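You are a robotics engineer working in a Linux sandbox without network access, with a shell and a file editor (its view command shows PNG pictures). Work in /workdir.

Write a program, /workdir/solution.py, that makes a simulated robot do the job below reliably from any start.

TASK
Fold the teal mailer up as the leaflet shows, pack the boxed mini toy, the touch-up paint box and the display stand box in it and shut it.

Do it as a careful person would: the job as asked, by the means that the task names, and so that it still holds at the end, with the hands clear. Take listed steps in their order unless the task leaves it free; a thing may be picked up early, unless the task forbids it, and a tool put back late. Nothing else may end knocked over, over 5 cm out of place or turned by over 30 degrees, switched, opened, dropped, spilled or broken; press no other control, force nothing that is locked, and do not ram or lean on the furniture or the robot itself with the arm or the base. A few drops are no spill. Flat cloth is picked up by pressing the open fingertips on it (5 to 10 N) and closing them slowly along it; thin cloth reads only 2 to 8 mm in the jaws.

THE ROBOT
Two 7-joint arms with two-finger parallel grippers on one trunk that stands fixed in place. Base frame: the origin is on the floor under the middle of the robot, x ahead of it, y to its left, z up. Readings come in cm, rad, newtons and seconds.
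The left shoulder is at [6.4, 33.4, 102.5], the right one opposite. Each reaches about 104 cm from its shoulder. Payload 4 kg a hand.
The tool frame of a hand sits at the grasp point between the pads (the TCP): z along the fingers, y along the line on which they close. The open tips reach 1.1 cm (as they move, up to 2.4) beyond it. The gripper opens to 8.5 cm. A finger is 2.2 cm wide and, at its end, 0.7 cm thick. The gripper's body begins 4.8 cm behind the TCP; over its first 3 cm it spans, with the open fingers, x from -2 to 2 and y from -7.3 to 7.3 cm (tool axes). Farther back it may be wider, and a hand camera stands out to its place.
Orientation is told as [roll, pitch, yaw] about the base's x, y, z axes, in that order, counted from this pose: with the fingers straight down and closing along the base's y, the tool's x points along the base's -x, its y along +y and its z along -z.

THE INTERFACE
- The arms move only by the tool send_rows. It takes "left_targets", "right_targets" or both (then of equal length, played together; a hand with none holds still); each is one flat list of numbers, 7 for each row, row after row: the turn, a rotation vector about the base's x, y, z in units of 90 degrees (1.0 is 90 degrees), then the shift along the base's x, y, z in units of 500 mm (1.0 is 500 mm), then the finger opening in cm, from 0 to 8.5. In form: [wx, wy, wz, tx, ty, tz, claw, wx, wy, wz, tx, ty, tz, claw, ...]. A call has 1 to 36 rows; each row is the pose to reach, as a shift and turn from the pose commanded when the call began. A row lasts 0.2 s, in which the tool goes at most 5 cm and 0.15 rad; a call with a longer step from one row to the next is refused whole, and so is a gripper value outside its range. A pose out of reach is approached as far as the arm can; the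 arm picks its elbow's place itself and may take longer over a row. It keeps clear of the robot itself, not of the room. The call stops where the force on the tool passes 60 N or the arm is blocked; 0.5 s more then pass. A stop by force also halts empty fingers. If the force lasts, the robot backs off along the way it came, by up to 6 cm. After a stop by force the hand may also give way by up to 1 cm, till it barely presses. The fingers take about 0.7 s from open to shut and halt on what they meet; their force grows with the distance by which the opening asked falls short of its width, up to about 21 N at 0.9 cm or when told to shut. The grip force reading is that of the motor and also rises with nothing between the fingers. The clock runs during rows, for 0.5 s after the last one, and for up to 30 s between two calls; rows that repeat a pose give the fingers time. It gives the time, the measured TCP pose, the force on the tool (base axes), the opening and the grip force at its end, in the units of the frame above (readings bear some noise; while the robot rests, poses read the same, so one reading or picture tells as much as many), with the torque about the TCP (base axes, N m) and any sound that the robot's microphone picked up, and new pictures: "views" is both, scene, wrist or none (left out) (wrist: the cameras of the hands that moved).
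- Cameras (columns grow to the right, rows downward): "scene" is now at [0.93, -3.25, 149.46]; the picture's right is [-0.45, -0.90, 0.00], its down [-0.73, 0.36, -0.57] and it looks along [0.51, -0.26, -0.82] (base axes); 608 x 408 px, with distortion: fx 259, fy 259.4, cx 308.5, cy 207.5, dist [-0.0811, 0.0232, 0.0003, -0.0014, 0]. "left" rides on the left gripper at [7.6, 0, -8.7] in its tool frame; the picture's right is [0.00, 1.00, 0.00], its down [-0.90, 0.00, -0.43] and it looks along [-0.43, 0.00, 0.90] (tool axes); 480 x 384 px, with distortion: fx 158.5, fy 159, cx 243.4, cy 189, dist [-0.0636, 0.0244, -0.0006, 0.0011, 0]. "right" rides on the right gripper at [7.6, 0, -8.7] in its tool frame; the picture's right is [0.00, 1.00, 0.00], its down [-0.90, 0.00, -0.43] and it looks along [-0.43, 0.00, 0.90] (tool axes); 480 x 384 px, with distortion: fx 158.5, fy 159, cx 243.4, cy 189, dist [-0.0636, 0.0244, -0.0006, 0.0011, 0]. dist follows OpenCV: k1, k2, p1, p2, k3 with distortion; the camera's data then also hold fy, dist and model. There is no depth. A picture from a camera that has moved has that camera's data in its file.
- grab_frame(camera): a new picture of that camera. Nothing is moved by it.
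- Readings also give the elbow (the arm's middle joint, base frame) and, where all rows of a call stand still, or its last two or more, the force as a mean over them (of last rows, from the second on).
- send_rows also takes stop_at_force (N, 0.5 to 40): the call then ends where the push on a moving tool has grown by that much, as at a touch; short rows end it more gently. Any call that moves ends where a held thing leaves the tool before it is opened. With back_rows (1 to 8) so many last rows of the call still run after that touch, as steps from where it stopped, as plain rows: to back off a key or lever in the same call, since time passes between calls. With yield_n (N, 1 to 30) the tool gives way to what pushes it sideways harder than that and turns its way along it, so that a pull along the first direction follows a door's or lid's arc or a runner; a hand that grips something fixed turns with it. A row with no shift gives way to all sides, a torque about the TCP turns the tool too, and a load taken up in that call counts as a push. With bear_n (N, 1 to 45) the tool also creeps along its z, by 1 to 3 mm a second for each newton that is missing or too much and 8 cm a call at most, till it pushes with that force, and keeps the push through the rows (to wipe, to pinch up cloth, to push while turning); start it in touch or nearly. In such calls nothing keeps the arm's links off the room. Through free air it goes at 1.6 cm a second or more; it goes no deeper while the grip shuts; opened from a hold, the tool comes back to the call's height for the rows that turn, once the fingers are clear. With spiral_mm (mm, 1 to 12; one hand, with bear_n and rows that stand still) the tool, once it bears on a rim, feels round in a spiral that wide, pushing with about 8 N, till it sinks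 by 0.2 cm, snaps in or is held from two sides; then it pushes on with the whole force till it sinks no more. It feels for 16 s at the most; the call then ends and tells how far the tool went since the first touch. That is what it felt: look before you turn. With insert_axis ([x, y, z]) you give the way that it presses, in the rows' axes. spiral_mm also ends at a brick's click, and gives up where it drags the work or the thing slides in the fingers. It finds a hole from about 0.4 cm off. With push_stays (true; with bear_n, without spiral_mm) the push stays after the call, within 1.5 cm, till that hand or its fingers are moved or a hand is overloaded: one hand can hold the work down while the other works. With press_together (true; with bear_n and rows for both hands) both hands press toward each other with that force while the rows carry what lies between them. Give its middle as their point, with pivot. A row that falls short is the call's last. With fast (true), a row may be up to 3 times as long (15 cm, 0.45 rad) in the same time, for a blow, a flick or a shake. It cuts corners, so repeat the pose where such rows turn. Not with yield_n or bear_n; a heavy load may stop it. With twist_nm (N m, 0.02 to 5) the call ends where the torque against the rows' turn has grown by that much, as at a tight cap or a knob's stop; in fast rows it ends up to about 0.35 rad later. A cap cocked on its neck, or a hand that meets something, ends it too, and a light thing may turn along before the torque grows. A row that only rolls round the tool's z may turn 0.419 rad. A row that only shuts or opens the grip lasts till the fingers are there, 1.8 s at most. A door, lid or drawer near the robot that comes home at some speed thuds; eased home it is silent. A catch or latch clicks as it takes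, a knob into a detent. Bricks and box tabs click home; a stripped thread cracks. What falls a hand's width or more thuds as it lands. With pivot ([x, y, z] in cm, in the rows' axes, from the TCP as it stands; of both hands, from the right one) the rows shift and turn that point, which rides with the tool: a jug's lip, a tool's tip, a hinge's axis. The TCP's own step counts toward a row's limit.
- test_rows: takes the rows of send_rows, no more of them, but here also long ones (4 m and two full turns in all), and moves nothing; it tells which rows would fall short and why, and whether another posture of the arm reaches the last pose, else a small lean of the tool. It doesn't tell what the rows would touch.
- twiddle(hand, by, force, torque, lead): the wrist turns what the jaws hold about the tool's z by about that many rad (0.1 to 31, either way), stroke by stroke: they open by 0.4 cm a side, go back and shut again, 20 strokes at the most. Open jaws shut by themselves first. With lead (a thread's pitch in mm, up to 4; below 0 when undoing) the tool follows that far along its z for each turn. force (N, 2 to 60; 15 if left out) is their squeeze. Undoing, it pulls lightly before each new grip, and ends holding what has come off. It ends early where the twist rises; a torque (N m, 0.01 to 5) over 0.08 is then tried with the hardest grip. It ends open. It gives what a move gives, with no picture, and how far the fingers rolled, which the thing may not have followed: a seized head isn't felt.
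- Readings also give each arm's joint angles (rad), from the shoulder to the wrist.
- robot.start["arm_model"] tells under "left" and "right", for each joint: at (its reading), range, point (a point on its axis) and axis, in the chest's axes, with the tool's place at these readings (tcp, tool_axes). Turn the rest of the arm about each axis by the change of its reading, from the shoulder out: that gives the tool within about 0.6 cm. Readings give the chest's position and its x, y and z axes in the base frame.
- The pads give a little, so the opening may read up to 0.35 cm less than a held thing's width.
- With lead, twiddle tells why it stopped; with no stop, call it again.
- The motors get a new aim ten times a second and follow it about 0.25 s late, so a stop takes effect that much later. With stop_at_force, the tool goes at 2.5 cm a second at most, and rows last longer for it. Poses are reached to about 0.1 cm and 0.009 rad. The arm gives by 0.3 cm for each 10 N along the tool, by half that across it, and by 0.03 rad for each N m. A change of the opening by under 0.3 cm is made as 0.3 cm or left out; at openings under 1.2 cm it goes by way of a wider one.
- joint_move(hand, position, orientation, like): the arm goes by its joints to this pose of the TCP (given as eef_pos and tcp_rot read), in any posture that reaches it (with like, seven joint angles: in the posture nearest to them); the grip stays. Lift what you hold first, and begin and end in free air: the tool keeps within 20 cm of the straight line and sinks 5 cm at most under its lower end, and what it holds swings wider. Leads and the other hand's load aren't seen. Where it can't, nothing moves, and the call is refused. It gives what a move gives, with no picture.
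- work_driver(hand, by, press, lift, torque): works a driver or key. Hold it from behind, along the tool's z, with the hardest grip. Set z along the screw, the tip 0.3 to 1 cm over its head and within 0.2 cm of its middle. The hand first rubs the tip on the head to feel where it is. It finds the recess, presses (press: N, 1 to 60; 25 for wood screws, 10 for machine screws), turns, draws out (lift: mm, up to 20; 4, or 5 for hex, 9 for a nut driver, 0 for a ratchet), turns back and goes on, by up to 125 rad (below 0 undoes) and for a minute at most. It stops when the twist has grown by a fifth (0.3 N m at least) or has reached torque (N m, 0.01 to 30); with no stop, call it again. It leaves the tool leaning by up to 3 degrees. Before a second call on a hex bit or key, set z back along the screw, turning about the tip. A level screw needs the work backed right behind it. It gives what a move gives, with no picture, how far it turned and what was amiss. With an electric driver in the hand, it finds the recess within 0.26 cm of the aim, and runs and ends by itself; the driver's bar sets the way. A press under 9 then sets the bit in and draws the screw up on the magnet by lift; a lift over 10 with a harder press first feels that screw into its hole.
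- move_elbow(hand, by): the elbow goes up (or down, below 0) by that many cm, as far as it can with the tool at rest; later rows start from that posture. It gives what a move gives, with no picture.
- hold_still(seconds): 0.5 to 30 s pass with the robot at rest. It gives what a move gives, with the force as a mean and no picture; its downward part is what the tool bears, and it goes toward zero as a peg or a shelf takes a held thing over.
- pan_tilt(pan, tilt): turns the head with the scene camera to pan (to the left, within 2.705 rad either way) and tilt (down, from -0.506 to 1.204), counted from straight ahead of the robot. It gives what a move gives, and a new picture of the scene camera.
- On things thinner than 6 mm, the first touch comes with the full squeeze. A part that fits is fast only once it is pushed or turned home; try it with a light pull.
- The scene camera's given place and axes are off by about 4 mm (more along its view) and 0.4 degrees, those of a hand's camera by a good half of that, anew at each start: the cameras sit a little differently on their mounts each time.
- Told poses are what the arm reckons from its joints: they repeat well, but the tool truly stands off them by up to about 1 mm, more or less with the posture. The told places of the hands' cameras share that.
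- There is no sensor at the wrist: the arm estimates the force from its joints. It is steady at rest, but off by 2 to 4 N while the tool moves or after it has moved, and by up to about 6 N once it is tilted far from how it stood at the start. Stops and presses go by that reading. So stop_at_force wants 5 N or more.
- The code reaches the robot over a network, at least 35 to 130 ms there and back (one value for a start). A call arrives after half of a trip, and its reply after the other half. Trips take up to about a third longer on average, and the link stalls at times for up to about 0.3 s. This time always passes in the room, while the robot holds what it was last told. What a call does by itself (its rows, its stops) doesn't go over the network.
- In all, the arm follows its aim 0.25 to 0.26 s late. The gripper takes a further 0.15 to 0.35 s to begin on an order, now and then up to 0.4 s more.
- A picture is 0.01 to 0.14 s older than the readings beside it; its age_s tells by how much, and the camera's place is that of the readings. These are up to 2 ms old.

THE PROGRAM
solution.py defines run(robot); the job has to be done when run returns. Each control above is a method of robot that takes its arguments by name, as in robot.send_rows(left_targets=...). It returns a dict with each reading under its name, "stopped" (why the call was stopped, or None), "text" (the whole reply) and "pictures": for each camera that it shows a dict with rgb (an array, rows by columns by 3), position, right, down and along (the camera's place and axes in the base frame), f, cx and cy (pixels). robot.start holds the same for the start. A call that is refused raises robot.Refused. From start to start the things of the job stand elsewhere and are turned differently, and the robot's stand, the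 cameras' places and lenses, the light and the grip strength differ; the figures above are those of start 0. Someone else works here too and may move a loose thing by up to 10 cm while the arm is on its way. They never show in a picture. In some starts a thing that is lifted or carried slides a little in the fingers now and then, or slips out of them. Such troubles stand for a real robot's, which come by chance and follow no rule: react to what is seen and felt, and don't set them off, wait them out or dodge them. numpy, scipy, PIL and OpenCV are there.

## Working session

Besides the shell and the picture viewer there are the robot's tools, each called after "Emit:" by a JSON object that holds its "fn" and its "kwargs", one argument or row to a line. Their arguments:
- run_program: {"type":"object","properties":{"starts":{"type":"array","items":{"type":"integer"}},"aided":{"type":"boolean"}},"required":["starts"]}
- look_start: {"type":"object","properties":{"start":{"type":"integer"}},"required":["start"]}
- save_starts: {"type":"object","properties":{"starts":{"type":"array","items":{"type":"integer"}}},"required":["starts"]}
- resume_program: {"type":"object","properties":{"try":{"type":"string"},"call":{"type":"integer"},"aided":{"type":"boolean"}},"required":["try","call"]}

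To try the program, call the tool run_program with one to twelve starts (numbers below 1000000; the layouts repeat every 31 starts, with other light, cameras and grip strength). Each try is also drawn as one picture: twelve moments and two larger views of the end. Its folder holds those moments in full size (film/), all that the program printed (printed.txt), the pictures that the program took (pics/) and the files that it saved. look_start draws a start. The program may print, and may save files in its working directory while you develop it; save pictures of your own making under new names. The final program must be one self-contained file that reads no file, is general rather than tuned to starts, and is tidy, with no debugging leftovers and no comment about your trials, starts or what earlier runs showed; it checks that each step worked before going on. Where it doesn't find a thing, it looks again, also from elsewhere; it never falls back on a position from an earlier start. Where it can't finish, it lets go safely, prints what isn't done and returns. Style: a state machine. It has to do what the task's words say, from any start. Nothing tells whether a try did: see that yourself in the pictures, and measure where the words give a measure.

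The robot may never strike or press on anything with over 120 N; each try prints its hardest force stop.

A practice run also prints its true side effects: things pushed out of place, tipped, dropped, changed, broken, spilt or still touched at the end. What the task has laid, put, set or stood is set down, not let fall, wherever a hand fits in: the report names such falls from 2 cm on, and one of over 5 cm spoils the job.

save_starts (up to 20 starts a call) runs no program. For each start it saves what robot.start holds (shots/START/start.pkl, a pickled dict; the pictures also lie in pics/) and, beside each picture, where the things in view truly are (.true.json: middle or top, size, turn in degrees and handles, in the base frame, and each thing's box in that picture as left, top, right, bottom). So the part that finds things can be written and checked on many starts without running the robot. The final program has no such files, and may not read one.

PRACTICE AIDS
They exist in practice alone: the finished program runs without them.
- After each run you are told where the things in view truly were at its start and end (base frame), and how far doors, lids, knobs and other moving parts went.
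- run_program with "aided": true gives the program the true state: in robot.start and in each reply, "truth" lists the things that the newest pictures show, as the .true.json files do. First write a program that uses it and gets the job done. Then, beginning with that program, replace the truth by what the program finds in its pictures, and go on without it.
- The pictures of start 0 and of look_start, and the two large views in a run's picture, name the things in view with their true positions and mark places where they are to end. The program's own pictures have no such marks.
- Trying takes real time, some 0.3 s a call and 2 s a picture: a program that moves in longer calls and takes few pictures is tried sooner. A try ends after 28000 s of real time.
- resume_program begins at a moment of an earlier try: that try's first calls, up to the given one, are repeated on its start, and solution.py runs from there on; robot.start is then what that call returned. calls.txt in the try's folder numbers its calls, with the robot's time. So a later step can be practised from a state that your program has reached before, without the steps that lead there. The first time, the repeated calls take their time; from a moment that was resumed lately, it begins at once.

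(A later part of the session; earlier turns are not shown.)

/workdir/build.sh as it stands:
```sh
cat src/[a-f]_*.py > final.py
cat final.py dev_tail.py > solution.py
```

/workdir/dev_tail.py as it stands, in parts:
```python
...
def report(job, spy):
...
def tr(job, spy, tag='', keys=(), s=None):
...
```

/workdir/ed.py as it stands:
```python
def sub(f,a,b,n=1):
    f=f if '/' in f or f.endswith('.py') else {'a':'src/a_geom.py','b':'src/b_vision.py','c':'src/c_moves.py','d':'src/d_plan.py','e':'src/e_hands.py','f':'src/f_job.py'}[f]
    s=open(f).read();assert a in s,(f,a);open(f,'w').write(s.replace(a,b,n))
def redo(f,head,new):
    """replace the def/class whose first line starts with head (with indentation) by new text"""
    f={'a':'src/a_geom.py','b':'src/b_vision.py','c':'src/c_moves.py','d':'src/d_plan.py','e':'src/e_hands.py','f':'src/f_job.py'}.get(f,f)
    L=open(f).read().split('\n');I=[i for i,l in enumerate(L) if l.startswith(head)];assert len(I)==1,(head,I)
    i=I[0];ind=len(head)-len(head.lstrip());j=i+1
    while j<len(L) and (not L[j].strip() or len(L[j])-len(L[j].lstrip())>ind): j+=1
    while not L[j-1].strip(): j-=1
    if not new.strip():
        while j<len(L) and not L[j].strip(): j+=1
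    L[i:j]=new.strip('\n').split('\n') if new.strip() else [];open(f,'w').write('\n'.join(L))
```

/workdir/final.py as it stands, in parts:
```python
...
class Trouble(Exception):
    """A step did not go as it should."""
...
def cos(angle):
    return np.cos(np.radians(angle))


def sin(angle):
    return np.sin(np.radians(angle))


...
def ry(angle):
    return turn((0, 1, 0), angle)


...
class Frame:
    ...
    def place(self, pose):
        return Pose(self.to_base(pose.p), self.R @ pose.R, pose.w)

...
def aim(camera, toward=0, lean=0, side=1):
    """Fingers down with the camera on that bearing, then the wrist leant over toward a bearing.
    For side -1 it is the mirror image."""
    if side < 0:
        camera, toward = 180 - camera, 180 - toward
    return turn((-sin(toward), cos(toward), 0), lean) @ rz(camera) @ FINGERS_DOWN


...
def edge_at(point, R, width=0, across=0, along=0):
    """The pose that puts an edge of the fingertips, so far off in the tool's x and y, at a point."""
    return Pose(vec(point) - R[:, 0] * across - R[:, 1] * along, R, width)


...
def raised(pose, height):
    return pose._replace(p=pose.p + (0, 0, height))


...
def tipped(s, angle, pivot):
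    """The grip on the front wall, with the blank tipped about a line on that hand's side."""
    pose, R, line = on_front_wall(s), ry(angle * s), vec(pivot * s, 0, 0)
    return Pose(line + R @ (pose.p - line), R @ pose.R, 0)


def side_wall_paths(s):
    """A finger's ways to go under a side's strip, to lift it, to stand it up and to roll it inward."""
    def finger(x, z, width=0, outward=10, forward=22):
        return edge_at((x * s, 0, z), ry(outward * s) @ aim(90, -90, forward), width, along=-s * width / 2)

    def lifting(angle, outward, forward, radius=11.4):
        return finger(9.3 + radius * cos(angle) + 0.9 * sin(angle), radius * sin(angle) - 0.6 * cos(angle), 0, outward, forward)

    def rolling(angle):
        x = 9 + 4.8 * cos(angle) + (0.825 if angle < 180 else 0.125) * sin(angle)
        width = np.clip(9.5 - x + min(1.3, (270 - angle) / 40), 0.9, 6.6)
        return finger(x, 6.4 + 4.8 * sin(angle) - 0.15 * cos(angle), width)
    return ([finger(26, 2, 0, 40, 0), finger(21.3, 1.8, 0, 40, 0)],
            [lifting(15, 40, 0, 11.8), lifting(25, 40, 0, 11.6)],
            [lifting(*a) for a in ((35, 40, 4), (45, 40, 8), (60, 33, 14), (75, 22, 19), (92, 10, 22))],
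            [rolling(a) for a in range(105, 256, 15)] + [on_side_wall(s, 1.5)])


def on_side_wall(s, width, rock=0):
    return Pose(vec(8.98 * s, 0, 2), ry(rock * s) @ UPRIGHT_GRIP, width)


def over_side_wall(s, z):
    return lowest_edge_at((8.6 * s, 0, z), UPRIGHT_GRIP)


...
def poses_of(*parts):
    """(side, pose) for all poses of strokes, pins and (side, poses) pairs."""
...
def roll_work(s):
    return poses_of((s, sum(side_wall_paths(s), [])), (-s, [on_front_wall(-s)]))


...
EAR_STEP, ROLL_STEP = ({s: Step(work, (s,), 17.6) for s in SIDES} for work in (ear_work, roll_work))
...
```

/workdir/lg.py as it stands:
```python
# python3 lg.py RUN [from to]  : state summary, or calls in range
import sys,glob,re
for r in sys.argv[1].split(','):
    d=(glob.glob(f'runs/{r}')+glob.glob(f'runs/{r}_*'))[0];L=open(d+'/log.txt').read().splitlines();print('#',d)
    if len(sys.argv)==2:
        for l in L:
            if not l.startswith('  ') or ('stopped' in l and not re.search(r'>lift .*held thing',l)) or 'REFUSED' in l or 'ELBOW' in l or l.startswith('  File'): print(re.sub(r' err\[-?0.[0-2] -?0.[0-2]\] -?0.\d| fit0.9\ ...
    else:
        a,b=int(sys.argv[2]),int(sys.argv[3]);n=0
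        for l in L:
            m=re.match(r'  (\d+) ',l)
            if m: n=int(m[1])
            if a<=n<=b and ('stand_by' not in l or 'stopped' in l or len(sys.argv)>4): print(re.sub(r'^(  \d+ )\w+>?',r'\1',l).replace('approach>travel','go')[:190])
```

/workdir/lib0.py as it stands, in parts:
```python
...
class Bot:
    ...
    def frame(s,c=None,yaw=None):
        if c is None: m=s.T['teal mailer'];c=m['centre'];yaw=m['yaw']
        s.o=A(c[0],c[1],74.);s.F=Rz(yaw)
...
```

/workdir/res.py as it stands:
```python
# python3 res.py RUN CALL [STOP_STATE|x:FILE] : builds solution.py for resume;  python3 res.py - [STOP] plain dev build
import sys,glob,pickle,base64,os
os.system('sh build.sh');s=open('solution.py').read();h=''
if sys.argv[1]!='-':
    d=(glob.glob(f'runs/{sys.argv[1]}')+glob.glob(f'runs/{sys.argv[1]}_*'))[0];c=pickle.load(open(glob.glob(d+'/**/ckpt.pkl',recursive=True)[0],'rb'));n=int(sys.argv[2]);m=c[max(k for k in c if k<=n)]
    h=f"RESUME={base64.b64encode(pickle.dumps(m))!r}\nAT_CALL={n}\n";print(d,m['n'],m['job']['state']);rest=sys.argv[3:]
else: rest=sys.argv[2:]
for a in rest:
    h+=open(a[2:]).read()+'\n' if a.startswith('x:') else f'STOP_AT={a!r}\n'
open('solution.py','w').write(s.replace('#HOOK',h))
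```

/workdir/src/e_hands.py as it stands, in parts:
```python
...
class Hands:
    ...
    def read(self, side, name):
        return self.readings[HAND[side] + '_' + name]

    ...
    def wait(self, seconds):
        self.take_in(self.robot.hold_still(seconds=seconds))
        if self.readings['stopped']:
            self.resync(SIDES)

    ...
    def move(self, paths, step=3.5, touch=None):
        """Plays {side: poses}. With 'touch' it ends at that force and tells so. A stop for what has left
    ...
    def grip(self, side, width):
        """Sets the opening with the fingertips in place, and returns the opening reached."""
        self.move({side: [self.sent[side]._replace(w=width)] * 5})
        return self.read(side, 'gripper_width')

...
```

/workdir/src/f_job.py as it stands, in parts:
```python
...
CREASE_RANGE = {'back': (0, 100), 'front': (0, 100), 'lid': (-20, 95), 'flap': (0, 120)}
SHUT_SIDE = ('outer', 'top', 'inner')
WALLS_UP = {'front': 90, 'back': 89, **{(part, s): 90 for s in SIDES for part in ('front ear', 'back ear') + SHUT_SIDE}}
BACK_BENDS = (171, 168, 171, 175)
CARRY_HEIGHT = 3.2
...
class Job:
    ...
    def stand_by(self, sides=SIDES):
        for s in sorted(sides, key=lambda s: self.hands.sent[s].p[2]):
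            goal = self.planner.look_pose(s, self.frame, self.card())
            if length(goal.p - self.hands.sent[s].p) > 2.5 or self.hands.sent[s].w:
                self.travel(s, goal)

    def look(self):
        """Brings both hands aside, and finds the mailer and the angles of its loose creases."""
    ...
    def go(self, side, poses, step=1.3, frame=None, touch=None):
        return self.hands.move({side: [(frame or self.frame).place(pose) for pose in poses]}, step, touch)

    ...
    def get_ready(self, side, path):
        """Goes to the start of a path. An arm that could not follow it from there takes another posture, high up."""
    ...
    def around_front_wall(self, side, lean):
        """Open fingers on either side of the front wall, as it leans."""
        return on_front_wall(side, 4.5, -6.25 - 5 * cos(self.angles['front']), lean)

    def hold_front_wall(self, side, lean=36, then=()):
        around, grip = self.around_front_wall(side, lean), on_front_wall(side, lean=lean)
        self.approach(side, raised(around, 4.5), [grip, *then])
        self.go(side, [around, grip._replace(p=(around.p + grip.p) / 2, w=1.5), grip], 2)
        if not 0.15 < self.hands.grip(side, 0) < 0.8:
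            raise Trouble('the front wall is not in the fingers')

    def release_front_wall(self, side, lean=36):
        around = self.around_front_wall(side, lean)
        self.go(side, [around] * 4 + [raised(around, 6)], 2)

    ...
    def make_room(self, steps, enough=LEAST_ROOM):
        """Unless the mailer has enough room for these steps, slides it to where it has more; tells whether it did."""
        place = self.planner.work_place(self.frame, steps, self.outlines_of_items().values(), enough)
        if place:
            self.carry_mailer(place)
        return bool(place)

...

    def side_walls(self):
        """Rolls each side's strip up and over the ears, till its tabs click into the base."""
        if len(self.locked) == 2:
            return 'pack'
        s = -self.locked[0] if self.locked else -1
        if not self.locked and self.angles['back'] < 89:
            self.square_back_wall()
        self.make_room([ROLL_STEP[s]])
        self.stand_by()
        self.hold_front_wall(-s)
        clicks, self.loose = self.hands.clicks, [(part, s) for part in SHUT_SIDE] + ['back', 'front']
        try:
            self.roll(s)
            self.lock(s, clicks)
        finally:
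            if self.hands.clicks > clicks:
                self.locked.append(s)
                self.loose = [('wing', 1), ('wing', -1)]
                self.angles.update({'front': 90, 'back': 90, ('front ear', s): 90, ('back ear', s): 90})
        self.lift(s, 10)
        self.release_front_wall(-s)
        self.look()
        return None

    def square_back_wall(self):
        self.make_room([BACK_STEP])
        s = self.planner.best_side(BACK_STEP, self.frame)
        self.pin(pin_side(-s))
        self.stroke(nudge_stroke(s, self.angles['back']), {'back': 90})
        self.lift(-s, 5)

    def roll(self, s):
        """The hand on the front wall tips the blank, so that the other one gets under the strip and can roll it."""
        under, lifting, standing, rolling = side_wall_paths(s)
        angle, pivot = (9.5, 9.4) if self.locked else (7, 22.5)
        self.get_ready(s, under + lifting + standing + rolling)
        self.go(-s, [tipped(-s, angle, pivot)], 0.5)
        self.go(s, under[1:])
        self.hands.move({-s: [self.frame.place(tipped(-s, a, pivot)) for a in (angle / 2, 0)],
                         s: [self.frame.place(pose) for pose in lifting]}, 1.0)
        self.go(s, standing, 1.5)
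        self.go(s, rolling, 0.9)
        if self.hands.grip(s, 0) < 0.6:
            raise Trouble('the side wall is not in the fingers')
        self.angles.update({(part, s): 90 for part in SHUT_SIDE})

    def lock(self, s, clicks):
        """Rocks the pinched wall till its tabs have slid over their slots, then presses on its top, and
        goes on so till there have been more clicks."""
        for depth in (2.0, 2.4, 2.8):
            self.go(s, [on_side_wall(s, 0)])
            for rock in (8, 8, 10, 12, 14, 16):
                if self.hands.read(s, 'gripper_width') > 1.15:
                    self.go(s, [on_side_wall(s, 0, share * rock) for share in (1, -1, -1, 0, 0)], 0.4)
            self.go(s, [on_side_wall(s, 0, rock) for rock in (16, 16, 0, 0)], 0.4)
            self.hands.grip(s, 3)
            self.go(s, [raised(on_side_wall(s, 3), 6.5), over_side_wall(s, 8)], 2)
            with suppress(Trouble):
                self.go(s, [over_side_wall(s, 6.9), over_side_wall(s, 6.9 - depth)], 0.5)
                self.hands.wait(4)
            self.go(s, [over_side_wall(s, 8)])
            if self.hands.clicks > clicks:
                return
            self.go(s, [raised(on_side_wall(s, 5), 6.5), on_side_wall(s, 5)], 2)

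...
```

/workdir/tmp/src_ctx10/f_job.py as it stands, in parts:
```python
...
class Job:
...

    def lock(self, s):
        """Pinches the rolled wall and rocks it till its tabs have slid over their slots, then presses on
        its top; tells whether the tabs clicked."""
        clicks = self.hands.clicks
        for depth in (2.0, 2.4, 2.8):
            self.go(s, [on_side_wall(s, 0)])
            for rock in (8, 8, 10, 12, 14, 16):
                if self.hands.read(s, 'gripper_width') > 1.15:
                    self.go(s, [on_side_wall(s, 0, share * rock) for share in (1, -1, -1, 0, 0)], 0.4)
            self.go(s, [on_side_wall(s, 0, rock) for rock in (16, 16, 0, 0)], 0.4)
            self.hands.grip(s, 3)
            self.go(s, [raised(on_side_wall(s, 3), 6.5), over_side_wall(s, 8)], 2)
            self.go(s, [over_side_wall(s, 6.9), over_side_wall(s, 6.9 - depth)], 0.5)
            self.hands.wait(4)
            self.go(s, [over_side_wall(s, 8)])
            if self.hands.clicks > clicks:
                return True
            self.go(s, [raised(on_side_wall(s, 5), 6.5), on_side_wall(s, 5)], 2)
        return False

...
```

Emit:
{"fn": "resume_program", "kwargs": {
  "try": "runs/062_start49",
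  "call": 211,
  "aided": true
}}

```text
start 49: the program ran to its end; ended at 475 s after 30 calls; force stops 0; side effects: mailer front is still touched; mailer left side is still touched; mailer left inner is still touched; picture: runs/064_start49/film.png
truly, at the start (base frame, cm): teal mailer middle [58.9, -0.2, 74.1], turned -26.0 degrees; boxed mini toy middle [48.3, 26.0, 75.3], turned 23.0 degrees; teal mailer inside top [59.1, 0.1, 74.3], turned -26.0 degrees; touch-up paint box middle [85.6, 6.9, 74.9], turned -122.0 degrees; display stand box middle [82.0, 0.5, 74.8], turned -121.0 degrees; teal mailer front wall middle [54.9, -8.6, 74.1], turned to 0.0 degrees (shut 90.0, open 0.0); teal mailer left front ear middle [44.4, -3.4, 74.1], turned to -0.0 degrees (shut 90.0, open 0.0); teal mailer right front ear middle [65.6, -13.6, 74.1], turned to -0.0 degrees (shut 90.0, open 0.0); teal mailer left outer wall middle [47.7, 5.2, 74.1], turned to 0.0 degrees (shut 90.0, open 0.0); teal mailer left lid wing middle [57.4, 21.0, 74.1], turned to 0.0 degrees (shut 90.0, open 0.0); teal mailer right outer wall middle [70.2, -5.6, 74.1], turned to 0.0 degrees (shut 90.0, open 0.0); teal mailer left back ear middle [52.3, 13.1, 74.1], turned to 0.0 degrees (shut 90.0, open 0.0); teal mailer left wall top middle [44.5, 6.7, 74.1], turned to 0.0 degrees (shut 90.0, open 0.0); teal mailer right wall top middle [73.4, -7.1, 74.1], turned to 0.0 degrees (shut 90.0, open 0.0); teal mailer back wall middle [63.0, 8.2, 74.1], turned to -0.0 degrees (shut 90.0, open 0.0); teal mailer left inner wall middle [41.4, 8.1, 74.1], turned to 0.0 degrees (shut 90.0, open 0.0)
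truly, at the end (base frame, cm): teal mailer middle [55.4, 5.2, 74.6], turned -70.0 degrees; boxed mini toy middle [56.9, 35.8, 75.3], turned -88.0 degrees; teal mailer inside top [55.8, 5.3, 74.8], turned -70.0 degrees; touch-up paint box middle [69.6, 34.3, 74.9], turned -124.0 degrees; teal mailer left inner wall middle [52.5, 13.5, 77.8], turned to 114.0 degrees (shut 90.0, open 0.0); teal mailer left outer wall middle [52.3, 14.0, 77.4], turned to 90.4 degrees (shut 90.0, open 0.0); teal mailer left wall top middle [52.3, 13.8, 80.7], turned to 65.9 degrees (shut 90.0, open 0.0); teal mailer left front ear middle [49.2, 12.6, 77.3], turned to 89.9 degrees (shut 90.0, open 0.0); teal mailer left back ear middle [55.9, 15.0, 77.6], turned to 90.0 degrees (shut 90.0, open 0.0); teal mailer right front ear middle [55.3, -4.6, 78.0], turned to 84.9 degrees (shut 90.0, open 0.0); teal mailer front wall middle [49.6, 3.2, 77.7], turned to 89.7 degrees (shut 90.0, open 0.0); teal mailer right outer wall middle [59.6, -6.6, 75.1], turned to 0.8 degrees (shut 90.0, open 0.0); teal mailer right back ear middle [62.2, -2.3, 78.3], turned to 80.0 degrees (shut 90.0, open 0.0); teal mailer back wall middle [61.5, 7.5, 77.8], turned to 83.2 degrees (shut 90.0, open 0.0); teal mailer left lid wing middle [58.8, 18.0, 86.6], turned to 1.3 degrees (shut 90.0, open 0.0); teal mailer right wall top middle [60.8, -9.9, 75.3], turned to 1.1 degrees (shut 90.0, open 0.0)
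truly, parts that move: teal mailer front wall turns from 90 (shut) to 0 (open) degrees: 0 at the start, 0 to 143.3 on the way, 89.7 at the end; teal mailer left front ear turns from 90 (shut) to 0 (open) degrees: -0 at the start, -19.3 to 149.8 on the way, 89.9 at the end; teal mailer right front ear turns from 90 (shut) to 0 (open) degrees: -0 at the start, -19.3 to 147.6 on the way, 84.9 at the end; teal mailer left outer wall turns from 90 (shut) to 0 (open) degrees: 0 at the start, 0 to 90.4 on the way, 90.4 at the end; teal mailer left lid wing turns from 90 (shut) to 0 (open) degrees: 0 at the start, 0 to 4.6 on the way, 1.3 at the end; teal mailer right outer wall turns from 90 (shut) to 0 (open) degrees: 0 at the start, 0 to 4.6 on the way, 0.8 at the end; teal mailer left back ear turns from 90 (shut) to 0 (open) degrees: 0 at the start, -39.9 to 141.1 on the way, 90 at the end; teal mailer left wall top turns from 90 (shut) to 0 (open) degrees: 0 at the start, -0.6 to 73.8 on the way, 65.9 at the end
start    212 d[-0.0 0.1]-0.7 oL=90.1 tL=66.8 iL=113.2 back=83.6 front=89.5 tip[8.70 0.51] F[1 -1 -2] w0.91 clicks0
lo-12    216 d[0.3 0.1]-0.7 oL=90.4 tL=66.4 iL=113.5 back=83.6 front=89.7 tip[8.69 0.51] F[-2 -0 -0] w1.60 clicks0
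hi16     218 d[0.1 0.1]0.3 oL=90.3 tL=59.7 iL=119.9 back=83.6 front=89.7 tilt3 tip[8.69 0.58] F[8 2 1] w1.71 clicks0
lo-16    223 d[0.2 0.0]-0.7 oL=90.4 tL=64.4 iL=115.4 back=83.5 front=89.9 tilt1 tip[8.69 0.53] F[-4 3 2] w1.94 clicks0
hi22     225 d[-0.2 0.0]0.3 oL=90.3 tL=55.9 iL=120.7 back=83.5 front=89.8 tilt4 tip[8.39 0.63] F[5 2 -2] w2.17 clicks0
lo-16    230 d[0.3 0.1]-0.7 oL=90.4 tL=63.3 iL=116.4 back=83.4 front=89.7 tilt1 tip[8.68 0.54] F[-5 -1 6] w1.86 clicks0
hi22     232 d[-0.3 0.1]0.3 oL=90.3 tL=57.2 iL=120.8 back=83.4 front=89.6 tilt5 tip[8.53 0.61] F[3 -0 -2] w2.09 clicks0
lo-20    237 d[0.2 0.1]-0.7 oL=90.4 tL=64.8 iL=115.0 back=83.2 front=90.0 tilt2 tip[8.69 0.53] F[-7 -1 4] w2.20 clicks0
hi26     239 d[-0.2 0.0]0.3 oL=90.2 tL=56.4 iL=120.0 back=83.1 front=89.8 tilt6 tip[8.37 0.62] F[4 -0 2] w2.24 clicks0
end      241 d[-0.1 0.0]0.3 oL=90.4 tL=65.9 iL=114.0 back=83.2 front=89.7 tilt2 tip[8.69 0.52] F[-3 0 -1] w0.91 clicks0
```

```bash
cd /workdir && python3 lg.py 062_start81 | head -50; python3 lg.py 061_start50 | head -60
```

```text
# runs/062_start81
== survey 0-10 M(51.7 31.5 -16) mini[-0.1 -0.1]2 paint[0.3 0.3]-1 stand[0.1 0.3]-6
== clear the way 10-34 M(51.7 31.5 -16) paint[0.1 0.3]-1 stand[0.2 0.2]-9 mini[-0.1 0.1]3
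== clear the way 34-59 M(51.7 31.5 -16) stand[0.2 0.2]9 mini[-0.1 0.1]2 paint[0.9 0.5]6
  71 clear_the_way>shift_item>park>pick>clasp>grip l5 p[20.7 39.0 1.2] F[-0 -1 -0] w5.61 stopped in row 5 (left hand): the held thing left the tool
== clear the way 59-84 M(51.7 31.5 -16) mini[-0.1 0.1]2 paint[0.9 0.5]6 stand[0.1 0.3]-6
== overhang 84-99 M(59.6 24.9 -12)
== back crease 99-121 M(59.4 24.8 -12) back=29/30
== front wall 121-136 M(59.3 24.9 -11) front=88/84 back=29/29
== back wall 136-169 M(42.4 28.3 -93) front=86/84 back=86/86
== back wall 169-187 M(42.4 28.2 -93) front=86/84 back=90/90
??  194 ears>stroke>get_ready>can_follow right hand would fall short: row 16, 17, 18, 19, 20, 21, 22 (row 16: the arm would meet the robot's body; short by 0.6 cm and 0.0
== ears 187-214 M(42.6 28.4 -93) front=78/75 back=82/80 beL=-10/-19
== ears 214-259 M(39.0 30.2 -133) front=108/79 back=80/80
!! side walls 280 Trouble('the front wall is not in the fingers')
== side walls 259-280 M(39.0 30.2 -133) front=108/68 back=90/90
  321 side_walls>roll>grip l5 p[-8.9 -0.1 2.0] F[2 -0 0] w0.92 stopped in row 1 (left hand): the held thing left the tool
== side walls 288-354 M(36.9 30.4 -135) front=93/84 back=88/87 oL=22/22 tL=90/44 iL=94/64
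!! side walls 401 Trouble('the side wall is not in the fingers')
== side walls 354-401 M(36.9 30.0 -135) err[-0.3 -0.0] 0.1 front=96/91 back=88/85 oL=22/2 tL=88/62 iL=99/104
!! side walls 446 Trouble('the side wall is not in the fingers')
== side walls 413-446 M(37.3 31.3 -135) err[-0.9 0.1] -0.1 front=98/91 back=90/82 oL=5/-0 tL=91/63 iL=87/109
!! side walls 476 Trouble('the mailer has moved')
== side walls 458-476 M(36.7 31.0 -135) err[-1.0 0.4] 4.2 front=98/84 back=90/90 oL=19/13 tL=102/43 iL=89/64
!! side walls 513 Trouble('the side wall is not in the fingers')
== side walls 484-513 M(37.1 30.3 -134) front=87/91 back=88/85 oL=11/8 tL=103/48 iL=93/81
  530 side_walls>square_back_wall>stroke>get_ready>travel>follow r17 p[12.8 11.7 17.0] F[-1 2 -1] w0.00 stopped in row 17 (left hand): the held thing left the tool
!! side walls 544 Trouble('the mailer has moved')
== side walls 524-544 M(36.9 30.4 -134) err[-1.0 0.3] 2.3 front=93/84 back=90/90 oL=12/18 tL=106/44 iL=93/64
real 1963 s
# runs/061_start50
== survey 0-10 M(51.8 31.5 -16) mini[-0.0 0.0]-0 paint[0.2 0.2]-3 stand[0.2 0.1]-2
  24 clear_the_way>shift_item>park>pick>clasp>grip l5 p[-18.2 17.5 1.4] F[1 -3 1] w4.17 stopped in row 5 (left hand): the held thing left the tool
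== clear the way 10-36 M(51.8 31.5 -16) paint[0.2 0.2]-3 stand[0.3 0.1]-6 mini[-0.2 0.0]7
== clear the way 36-59 M(51.8 31.5 -16) stand[0.2 0.0]2 mini[0.0 0.2]2 paint[0.2 0.0]-2
== clear the way 59-72 M(51.8 31.5 -16) mini[-0.1 0.1]4 paint[0.2 0.0]-2 stand[0.3 0.2]-3
== clear the way 72-95 M(51.8 31.4 -16) mini[-0.1 0.2]1 paint[0.2 -0.0]-2 stand[0.3 0.2]-2
== overhang 95-107 M(59.5 25.2 -12)
== back crease 107-128 M(59.4 25.1 -12) back=28/29
== front wall 128-143 M(59.3 25.2 -11) front=87/83 back=28/29
== back wall 143-176 M(42.7 28.4 -92) front=86/82 back=86/87
== back wall 176-192 M(42.6 28.5 -92) front=86/82 back=91/91
??  199 ears>stroke>get_ready>can_follow right hand would fall short: row 16, 17, 18, 19, 20, 21, 22 (row 16: the arm would meet the robot's body; short by 0.4 cm and 0.0
== ears 192-219 M(42.9 28.6 -92) front=79/74 back=82/81
== ears 219-265 M(37.1 30.6 -137) front=82/78 back=80/80
== side walls 265-328 M(53.7 30.2 -47) err[0.1 0.3] 0.0 wR=-1/1 wL=2/0
== side walls 328-370 M(53.7 30.6 -73) wR=2/1 wL=3/0
== pack 370-397 M(53.7 30.6 -73) wR=2/1 wL=3/0 mini[-0.1 -0.0]5 paint[0.1 0.2]-1 stand@[4.9 0.4 1.1]2
== pack 397-426 M(53.7 30.5 -73) wR=3/1 wL=3/0 mini[-0.2 -0.2]4 stand@[4.8 0.3 1.1]2 paint@[-4.9 0.4 1.2]-1
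  448 pack>set_in>put_down l5 p[0.0 0.0 1.8] F[3 -3 3] w4.21 stopped in row 5 (left hand): the force on the tool changed by as much as was asked
== pack 426-451 M(53.7 30.6 -73) wR=3/1 wL=3/0 paint@[-4.9 0.4 1.2]-1 stand@[4.9 0.3 1.1]2 mini@[-0.0 0.3 1.6]1
== pack 451-455 M(53.7 30.6 -73) wR=3/1 wL=3/0 mini@[-0.0 0.3 1.6]1 paint@[-4.9 0.4 1.2]-1 stand@[4.9 0.3 1.1]2
== lid place 455-469 M(41.4 28.4 -117) err[-0.2 0.2] 1.1 wR=6/1 wL=-1/0 mini@[-0.1 0.3 1.6]0 paint@[-4.9 0.3 1.2]-1 stand@[4.9 0.3 1.1]2
== wings 469-488 M(41.6 28.4 -116) err[-0.2 0.3] 1.4 wR=83/83 wL=-5
== wings 488-509 M(41.9 28.5 -114) err[-0.2 0.3] 1.9 wR=82/83 wL=90/83
  522 flap l19 p[-3.3 5.2 19.2] F[2 0 1] w0.31 ELBOW4 Q[-1.6 1.4 -1.3 2.2 -0.1 0.3 3.1] stopped in row 18 (left hand): the arm was blocked
!! flap 522 Trouble('stopped in row 18 (left hand): the arm was blocked
== flap 509-522 M(41.9 28.5 -114) err[-0.4 -0.1] 0.9 flap=0/75
  527 recover>look>stand_by>travel>make_way>follow l4 p[-3.1 5.2 19.4] F[1 3 1] w0.31 ELBOW4 Q[-1.6 1.4 -1.3 2.2 -0.1 0.3 3.1] stopped in row 3 (left hand): the arm was b
  528 recover>look>stand_by>travel>make_way>unwind r0 p[14.6 16.4 17.1] F[1 0 -0] w0.00 l0 p[-2.0 4.7 18.8] F[2 1 8] w0.35 ELBOW5 Q[-1.6 1.4 -1.3 2.3 0.0 0.3 3.0] stopped
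!! flap 541 Trouble('the mailer has moved')
== flap 539-541 M(41.9 28.5 -114) err[2.8 12.8] -69.1 tilt43 lid=0/67 flap=0/-32
!! flap 556 Trouble('the mailer has moved')
== flap 554-556 M(41.9 28.5 -114) err[0.1 14.4] -69.1 tilt57 lid=0/69 flap=0/-17
!! flap 571 Trouble('the mailer has moved')
== flap 569-571 M(41.9 28.5 -114) err[0.2 14.4] -69.1 tilt57 lid=0/69 flap=0/-17
!! flap 586 Trouble('the mailer has moved')
== flap 584-586 M(41.9 28.5 -114) err[0.0 14.3] -69.1 tilt57 lid=0/69 flap=0/-17
real 2206 s
```

View /workdir/runs/062_start81/film.png

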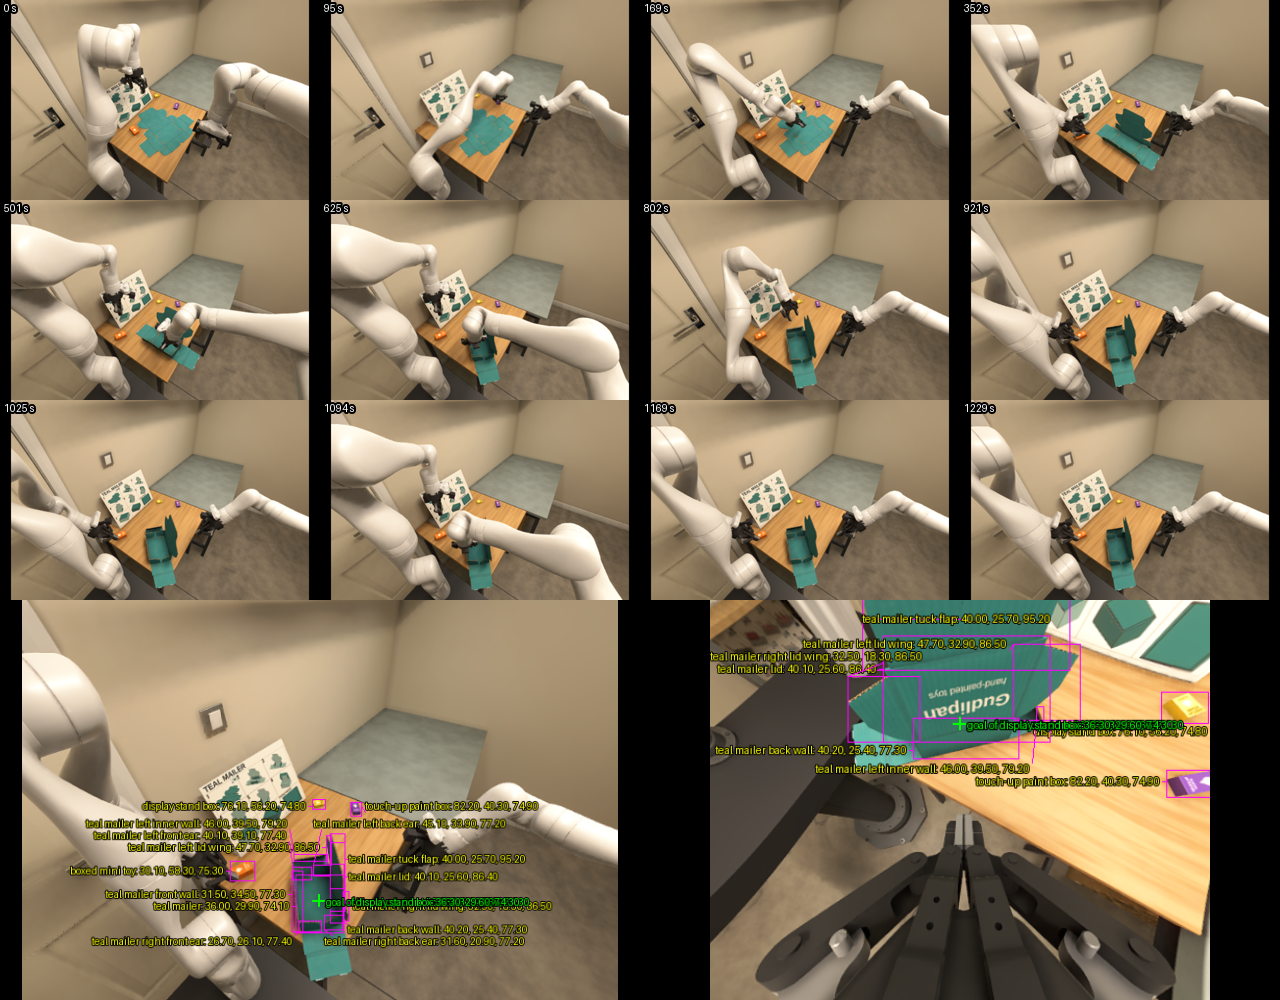

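```bash
cd /workdir && cat > tmp/e2.py <<'E'
from ed import *
redo('c','def side_wall_paths(','''
def side_finger(s, x, z, width=0, outward=10, forward=22):
    return edge_at((x * s, 0, z), ry(outward * s) @ aim(90, -90, forward), width, along=-s * width / 2)


def raising_paths(s):
    """A finger's ways to go under a side's flat strip, to lift it and to stand it up."""
    def lifting(angle, outward, forward, radius=11.4):
        x, z = 9.3 + radius * cos(angle) + 0.9 * sin(angle), radius * sin(angle) - 0.6 * cos(angle)
        return side_finger(s, x, z, 0, outward, forward)
    return ([side_finger(s, 26, 2, 0, 40, 0), side_finger(s, 21.3, 1.8, 0, 40, 0)],
            [lifting(15, 40, 0, 11.8), lifting(25, 40, 0, 11.6)],
            [lifting(*a) for a in ((35, 40, 4), (45, 40, 8), (60, 33, 14), (75, 22, 19), (92, 10, 22))])


def rolling_path(s, outer=90, curl=0):
    """One finger rolls the inner wall in over the ears while the other comes down outside. A strip that
    has sprung open from that, and is curled by so much, is first stood up again."""
    def at(angle, wall=90):
        inward = -4.8 * cos(angle) - (0.825 if angle < 180 else 0.125) * sin(angle)
        width = np.clip(inward + 0.5 + min(1.3, (270 - angle) / 40), 0.9, 6.6)
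        z = 6.4 * sin(wall) + 4.8 * sin(angle) - 0.15 * cos(angle)
        return side_finger(s, 9 + 6.35 * cos(wall) - inward, max(1.8, z), width)
    standing = [at(wall + curl - 8, wall) for wall in np.linspace(outer - 18, 90, 7)] if curl else []
    return standing + [at(a) for a in range(105, 256, 15) if a > curl + 85] + [on_side_wall(s, 1.5)]
''')
sub('c',"poses_of((s, sum(side_wall_paths(s), []))","poses_of((s, sum(raising_paths(s), []) + rolling_path(s))")
redo('f','    def side_walls(','''
    def side_walls(self):
        """Rolls each side's strip up and over the ears, till its tabs click into the base. A strip that
        has not caught springs open, so one that stays shut counts too, once it is pressed again."""
        if len(self.locked) == 2:
            return 'pack'
        s = -self.locked[0] if self.locked else -1
        outer, top, inner = (self.angles.get((part, s), 0) for part in SHUT_SIDE)
        shut, curled = outer > 75 and top + inner > 130, top + inner > 35
        if not self.locked and not curled:
            self.square_back_wall()
        self.make_room([ROLL_STEP[s]])
        self.stand_by()
        self.hold_front_wall(-s)
        clicks, self.loose = self.hands.clicks, [('outer', s), ('inner', s)]
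        try:
            if curled:
                path = [raised(on_side_wall(s, 5), z) for z in (6.5, 0)] if shut else rolling_path(s, outer, top + inner)
                self.get_ready(s, path)
                self.go(s, path[1:], 0.9)
            else:
                self.roll(s)
            self.lock(s)
        finally:
            if shut or self.hands.clicks > clicks:
                self.locked.append(s)
                self.loose = [('wing', 1), ('wing', -1)]
                self.angles.update({key: 90 for key in WALLS_UP if key in ('front', 'back') or key[1] == s})
        self.release_front_wall(-s)
        self.look()
        return None
''')
redo('f','    def roll(','''
    def roll(self, s):
        """The hand on the front wall tips the blank, so that the other one gets under the strip and can roll it."""
        under, lifting, standing = raising_paths(s)
        angle, pivot = (9.5, 9.4) if self.locked else (7, 22.5)
        self.get_ready(s, under + lifting + standing + rolling_path(s))
        self.go(-s, [tipped(-s, angle, pivot)], 0.5)
        self.go(s, under[1:])
        self.hands.move({-s: [self.frame.place(tipped(-s, a, pivot)) for a in (angle / 2, 0)],
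                         s: [self.frame.place(pose) for pose in lifting]}, 1.0)
        self.go(s, standing, 1.5)
        self.go(s, rolling_path(s), 0.9)
''')
redo('f','    def lock(','''
    def lock(self, s):
        """Pinches a rolled wall, rocks it till its tabs have slid over their slots, and presses on its top."""
        if self.hands.grip(s, 0) < 0.6:
            raise Trouble('the side wall is not in the fingers')
        self.angles.update({(part, s): angle for part, angle in zip(SHUT_SIDE, SPRUNG_SIDE)})
        for rock in (8, 8, 10, 12, 14, 16):
            if self.hands.read(s, 'gripper_width') > 1.15:
                self.go(s, [on_side_wall(s, 0, share * rock) for share in (1, -1, -1, 0, 0)], 0.4)
        self.go(s, [on_side_wall(s, 0, rock) for rock in (0, 16, 16, 0, 0)], 0.4)
        self.hands.grip(s, 3)
        self.go(s, [raised(on_side_wall(s, 3), 6.5), over_side_wall(s, 8)], 2)
        with suppress(Trouble):
            self.go(s, [over_side_wall(s, 6.9), over_side_wall(s, 4.9)], 0.5)
            self.hands.wait(4)
        self.go(s, [over_side_wall(s, z) for z in (8, 10)])
''')
sub('f',"SHUT_SIDE = ('outer', 'top', 'inner')\n","SHUT_SIDE = ('outer', 'top', 'inner')\nSPRUNG_SIDE = (52, 37, 66)\n")
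sub('f',"-6.25 - 5 * cos(self.angles['front']), lean)","-6.25 - 5 * cos(min(self.angles['front'], 86)), lean)")
E
PYTHONPATH=. python3 tmp/e2.py; grep -n "side_wall_paths" src/* *.py | grep -v "^final\|^solution" | cut -c1-100
cat > x1.py <<'E'
GO_ON = True
def experiment(job, spy):
    h = job.hands; s = -1; K = [('outer', s), ('top', s), ('inner', s), 'back', 'front']
    job.state = 'side walls'; job.tries['side walls'] = 5
    job.angles.update({(part, s): angle for part, angle in zip(SHUT_SIDE, SPRUNG_SIDE)}); job.angles['back'] = 90
    job.loose = [('outer', s), ('inner', s)]
    job.go(s, [over_side_wall(s, 10)])
    tr(job, spy, 'start', K, s)
    job.release_front_wall(-s); job.look(); print(report(job, spy))
E
python3 res.py 062_start49 216 x:x1.py pack
```

```text
clr.py:32:    show(f'roll {bw}',clear(sum(side_wall_paths(1),[])[:-3],clouds(A,[(k,1) for k in('oute
t6.py:5:def roll_work(s): return poses_of((s,sum(side_wall_paths(s),[])+[over_side_wall(s,8)]),(-s,[
runs/062_start49 181 ears
```

Emit:
{"fn": "resume_program", "kwargs": {
  "try": "runs/062_start49",
  "call": 216,
  "aided": true
}}

```text
start 49: the program ran to its end; ended at 619 s after 73 calls; force stops 0; side effects: none; picture: runs/065_start49/film.png
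truly, at the start (base frame, cm): teal mailer middle [58.9, -0.2, 74.1], turned -26.0 degrees; boxed mini toy middle [48.3, 26.0, 75.3], turned 23.0 degrees; teal mailer inside top [59.1, 0.1, 74.3], turned -26.0 degrees; touch-up paint box middle [85.6, 6.9, 74.9], turned -122.0 degrees; display stand box middle [82.0, 0.5, 74.8], turned -121.0 degrees; teal mailer front wall middle [54.9, -8.6, 74.1], turned to 0.0 degrees (shut 90.0, open 0.0); teal mailer left front ear middle [44.4, -3.4, 74.1], turned to -0.0 degrees (shut 90.0, open 0.0); teal mailer right front ear middle [65.6, -13.6, 74.1], turned to -0.0 degrees (shut 90.0, open 0.0); teal mailer left outer wall middle [47.7, 5.2, 74.1], turned to 0.0 degrees (shut 90.0, open 0.0); teal mailer left lid wing middle [57.4, 21.0, 74.1], turned to 0.0 degrees (shut 90.0, open 0.0); teal mailer right outer wall middle [70.2, -5.6, 74.1], turned to 0.0 degrees (shut 90.0, open 0.0); teal mailer left back ear middle [52.3, 13.1, 74.1], turned to 0.0 degrees (shut 90.0, open 0.0); teal mailer left wall top middle [44.5, 6.7, 74.1], turned to 0.0 degrees (shut 90.0, open 0.0); teal mailer right wall top middle [73.4, -7.1, 74.1], turned to 0.0 degrees (shut 90.0, open 0.0); teal mailer back wall middle [63.0, 8.2, 74.1], turned to -0.0 degrees (shut 90.0, open 0.0); teal mailer left inner wall middle [41.4, 8.1, 74.1], turned to 0.0 degrees (shut 90.0, open 0.0)
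truly, at the end (base frame, cm): teal mailer middle [60.6, 3.8, 74.1], turned -51.0 degrees; boxed mini toy middle [56.9, 35.8, 75.3], turned -88.0 degrees; teal mailer inside top [60.9, 4.1, 74.3], turned -51.0 degrees; touch-up paint box middle [69.6, 34.3, 74.9], turned -124.0 degrees; display stand box middle [82.0, 0.5, 74.8], turned -121.0 degrees; teal mailer left lid wing middle [61.0, 17.7, 86.2], turned to 3.8 degrees (shut 90.0, open 0.0); teal mailer left inner wall middle [52.5, 13.7, 81.5], turned to 68.6 degrees (shut 90.0, open 0.0); teal mailer left wall top middle [51.6, 14.9, 78.6], turned to 13.0 degrees (shut 90.0, open 0.0); teal mailer right front ear middle [62.7, -6.4, 78.0], turned to 84.4 degrees (shut 90.0, open 0.0); teal mailer left back ear middle [57.9, 13.6, 77.7], turned to 83.2 degrees (shut 90.0, open 0.0); teal mailer left outer wall middle [53.2, 12.9, 76.2], turned to 41.4 degrees (shut 90.0, open 0.0); teal mailer front wall middle [54.9, -0.8, 77.0], turned to 68.0 degrees (shut 90.0, open 0.0); teal mailer left front ear middle [51.1, 7.9, 78.0], turned to 86.6 degrees (shut 90.0, open 0.0); teal mailer tuck flap middle [69.7, 11.2, 94.4], turned to -0.0 degrees (shut 90.0, open 0.0); teal mailer right wall top middle [70.6, -8.6, 74.7], turned to 1.0 degrees (shut 90.0, open 0.0); teal mailer right outer wall middle [68.4, -5.9, 74.4], turned to 4.6 degrees (shut 90.0, open 0.0)
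truly, parts that move: teal mailer front wall turns from 90 (shut) to 0 (open) degrees: 0 at the start, 0 to 92 on the way, 68 at the end; teal mailer left front ear turns from 90 (shut) to 0 (open) degrees: -0 at the start, -0 to 97.1 on the way, 86.6 at the end; teal mailer right front ear turns from 90 (shut) to 0 (open) degrees: -0 at the start, -0 to 86.3 on the way, 84.4 at the end; teal mailer left outer wall turns from 90 (shut) to 0 (open) degrees: 0 at the start, 0 to 90.5 on the way, 41.4 at the end; teal mailer left lid wing turns from 90 (shut) to 0 (open) degrees: 0 at the start, -3.1 to 10.3 on the way, 3.8 at the end; teal mailer right outer wall turns from 90 (shut) to 0 (open) degrees: 0 at the start, 0 to 20.3 on the way, 4.6 at the end; teal mailer left back ear turns from 90 (shut) to 0 (open) degrees: 0 at the start, 0 to 130.1 on the way, 83.2 at the end; teal mailer left wall top turns from 90 (shut) to 0 (open) degrees: 0 at the start, -2.3 to 66.8 on the way, 13 at the end
start    220 d[0.1 0.0]-0.7 oL=41.2 tL=39.6 iL=65.4 back=nan front=89.7 tip[9.01 8.41] F[-0 0 -3] w0.00 clicks0
M(56.2 5.2 -71) err[0.1 0.7] -0.2 oL=40/41 iL=69/65
Not done: side walls, pack, lid place, wings, flap, shut, press home
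```

```bash
cd /workdir && python3 lg.py 065_start49 216 300
```

```text
# runs/065_start49
  217  l2 p[-8.6 1.0 10.5] F[-0 0 -3] w0.00
start    220 d[0.1 0.0]-0.7 oL=41.2 tL=39.6 iL=65.4 back=nan front=89.7 tip[9.01 8.41] F[-0 0 -3] w0.00 clicks0
  221 release_front_wall r10 p[3.7 -7.2 9.9] F[2 -0 -2] w4.52
  229 hold_front_wall>go>follow r9 p[3.7 -7.2 11.4] F[2 -0 -2] w4.45
  231 hold_front_wall>approach>get_ready>travel>follow r3 p[3.7 -7.2 8.4] F[2 0 -2] w4.45
  233 hold_front_wall r6 p[3.7 -6.2 3.9] F[1 -3 -0] w0.27
  234 hold_front_wall>grip r5 p[3.7 -6.2 3.9] F[1 -3 -0] w0.27
  235 get_ready>travel>make_way>follow l12 p[-35.1 -7.2 27.0] F[-0 0 0] w0.00
  236 get_ready>travel>make_way>unwind r0 p[3.7 -6.3 3.9] F[2 -2 -0] w0.27 l0 p[-35.0 -7.3 27.0] F[-0 -1 -1] w0.00
  237 get_ready>travel>follow l18 p[-14.9 -0.0 6.3] F[-0 -0 -1] w3.50
  239  l22 p[-6.8 0.1 5.3] F[9 -5 39] w5.43 g36.7
  240 lock>grip l5 p[-6.8 0.1 5.2] F[10 -4 39] w5.40 g36.3
  241 lock l13 p[-6.9 0.0 5.2] F[9 -4 42] w5.28 g39.4
  242 lock l13 p[-7.0 0.0 5.1] F[9 -6 40] w5.05 g39.6
  243 lock l14 p[-7.2 0.0 4.8] F[9 -4 37] w4.75 g36.9
  244 lock l17 p[-7.6 0.0 3.9] F[9 -4 26] w3.65 g37.7
  245 lock l21 p[-9.0 -0.1 1.8] F[2 -0 0] w0.91 stopped in row 9 (left hand): the held thing left the tool; the commanded pose is now the measured one
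  246 lock l13 p[-9.0 -0.0 1.9] F[-0 -1 -3] w0.91
  247 lock l13 p[-8.9 0.0 1.9] F[-1 -2 -7] w0.91
  248 lock>grip l6 p[-8.9 0.0 2.0] F[2 -0 -3] w3.00
  249 lock l6 p[-8.6 1.0 8.4] F[-1 -1 -1] w0.00
  250 lock l8 p[-8.3 1.0 7.0] F[-5 -8 32] w0.00
  251 lock>wait r0 p[3.5 -6.2 4.1] F[4 1 -3] w0.27 l0 p[-8.1 1.1 7.0] F[-3 -7 30] w0.00
  252 lock l5 p[-8.5 1.0 10.5] F[-1 0 -2] w0.00
  253 release_front_wall r10 p[3.5 -7.2 10.2] F[2 -2 -2] w4.48
== side walls 228-258 t547 M(56.9 5.3 -73) err[-0.0 1.0] -0.8 oL=42/43 tL=37/25 iL=69/80
  259 hold_front_wall>go>follow r13 p[3.4 -7.2 11.6] F[2 -2 -1] w4.52
  261 hold_front_wall>approach>get_ready>travel>follow r3 p[3.5 -7.2 8.6] F[1 -1 -1] w4.52
  263 hold_front_wall r6 p[3.5 -6.2 4.1] F[2 -2 -1] w0.27
  264 hold_front_wall>grip r5 p[3.5 -6.2 4.1] F[2 -1 -1] w0.27
  265 get_ready>travel>follow l10 p[-18.3 0.0 11.8] F[-1 -2 -1] w0.00
  266 get_ready>travel>follow l10 p[-14.6 -0.0 6.4] F[-1 1 -1] w3.69
  268  l22 p[-7.8 -0.1 3.3] F[11 -1 8] w6.08 g38.4
  269 lock>grip l5 p[-8.0 -0.1 3.3] F[9 -2 9] w6.08 g37.9
  270 lock l13 p[-8.2 -0.2 3.0] F[7 -1 5] w6.08 g36.6
  271 lock l13 p[-8.3 -0.0 3.2] F[4 1 8] w6.23 g39.8
  272 lock l14 p[-8.7 0.1 3.2] F[1 2 8] w6.23 g40.9
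  273 lock l17 p[-9.3 0.1 3.0] F[-5 2 8] w6.50 g38.6
  274 lock l21 p[-9.2 0.0 3.0] F[-7 1 8] w6.54 g37.7
  275 lock l22 p[-9.3 0.0 3.0] F[-6 3 7] w6.61 g36.0
  276 lock l13 p[-9.2 0.0 3.0] F[-5 3 6] w6.57 g36.5
  277 lock>grip l6 p[-9.3 0.0 2.9] F[-5 3 6] w6.57 g36.8
  278 lock l6 p[-8.5 0.4 8.7] F[3 -4 -8] w6.61 g33.9
  279 lock l8 p[-8.5 0.6 6.1] F[-0 -3 1] w6.61 g33.7
  280 lock>wait r0 p[3.6 -5.7 4.5] F[1 3 3] w0.30 l0 p[-8.5 0.6 6.0] F[-0 -3 0] w6.61 g33.9
  281 lock l5 p[-8.5 0.5 10.8] F[3 -1 -12] w6.61 g33.8
  282 release_front_wall r10 p[3.5 -7.3 9.1] F[0 -1 -2] w4.48 stopped in row 10 (left hand): the held thing left the tool; the commanded pose is now the measured one
  283 release_front_wall l2 p[-8.6 1.0 10.4] F[0 -0 -1] w0.00
  284 release_front_wall r1 p[3.7 -7.2 10.0] F[2 -2 -2] w4.48
== side walls 258-289 t618 M(61.8 6.0 -57) err[-1.1 2.2] -5.8 front=79/68 back=90/78 oL=50/41 tL=37/13 iL=70/69
real 598 s
```

```bash
cd /workdir && cat > tmp/e3.py <<'E'
from ed import *
redo('c','def rolling_path(','''
def rolling_path(s, start=105):
    """One finger rolls the inner wall in over the ears while the other comes down outside."""
    def at(angle):
        x = 9 + 4.8 * cos(angle) + (0.825 if angle < 180 else 0.125) * sin(angle)
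        width = np.clip(9.5 - x + min(1.3, (270 - angle) / 40), 0.9, 6.6)
        return side_finger(s, x, 6.4 + 4.8 * sin(angle) - 0.15 * cos(angle), width)
    return [at(a) for a in range(start, 256, 15)] + [on_side_wall(s, 1.5)]


def second_rolling_path(s, start):
    """The outer finger stands up a strip that has sprung open, with the inner one high over it, and rolls it in."""
    def at(angle, outward=35, width=8):
        point = ((9.5 + 4.5 * cos(angle)) * s, 0, max(1.6, 4.5 * sin(angle) - 0.3 * cos(angle)))
        return edge_at(point, ry(outward * s) @ aim(90, -90, 30 - 0.8 * outward), width, along=s * width / 2)
    standing = [at(a) for a in np.linspace(start - 20, 90, 6)]
    return [raised(standing[0], 4)._replace(p=standing[0].p + (2.5 * s, 0, 3))] + standing + [
        at(90, 22, 6.8), at(90, 10, 5.6)] + rolling_path(s, 210)
''')
sub('c',"""    return [raised(standing[0], 4)._replace(p=standing[0].p + (2.5 * s, 0, 3))] + standing + [
        at(90, 22, 6.8), at(90, 10, 5.6)] + rolling_path(s, 210)""","""    outside = standing[0]._replace(p=standing[0].p + (2.5 * s, 0, 3))
    return [outside, *standing, at(90, 22, 6.8), at(90, 10, 5.6), *rolling_path(s, 210)]""")
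sub('f',"rolling_path(s, outer, top + inner)","second_rolling_path(s, outer)")
sub('f',"[('outer', s), ('inner', s)]\n","[('outer', s), ('inner', s), 'back', 'front']\n")
E
PYTHONPATH=. python3 tmp/e3.py
sed -i "s/job.loose = \[('outer', s), ('inner', s)\]/job.loose = [('outer', s), ('inner', s), 'back', 'front']/" x1.py
python3 res.py 062_start49 216 x:x1.py pack
```

```text
runs/062_start49 181 ears
```

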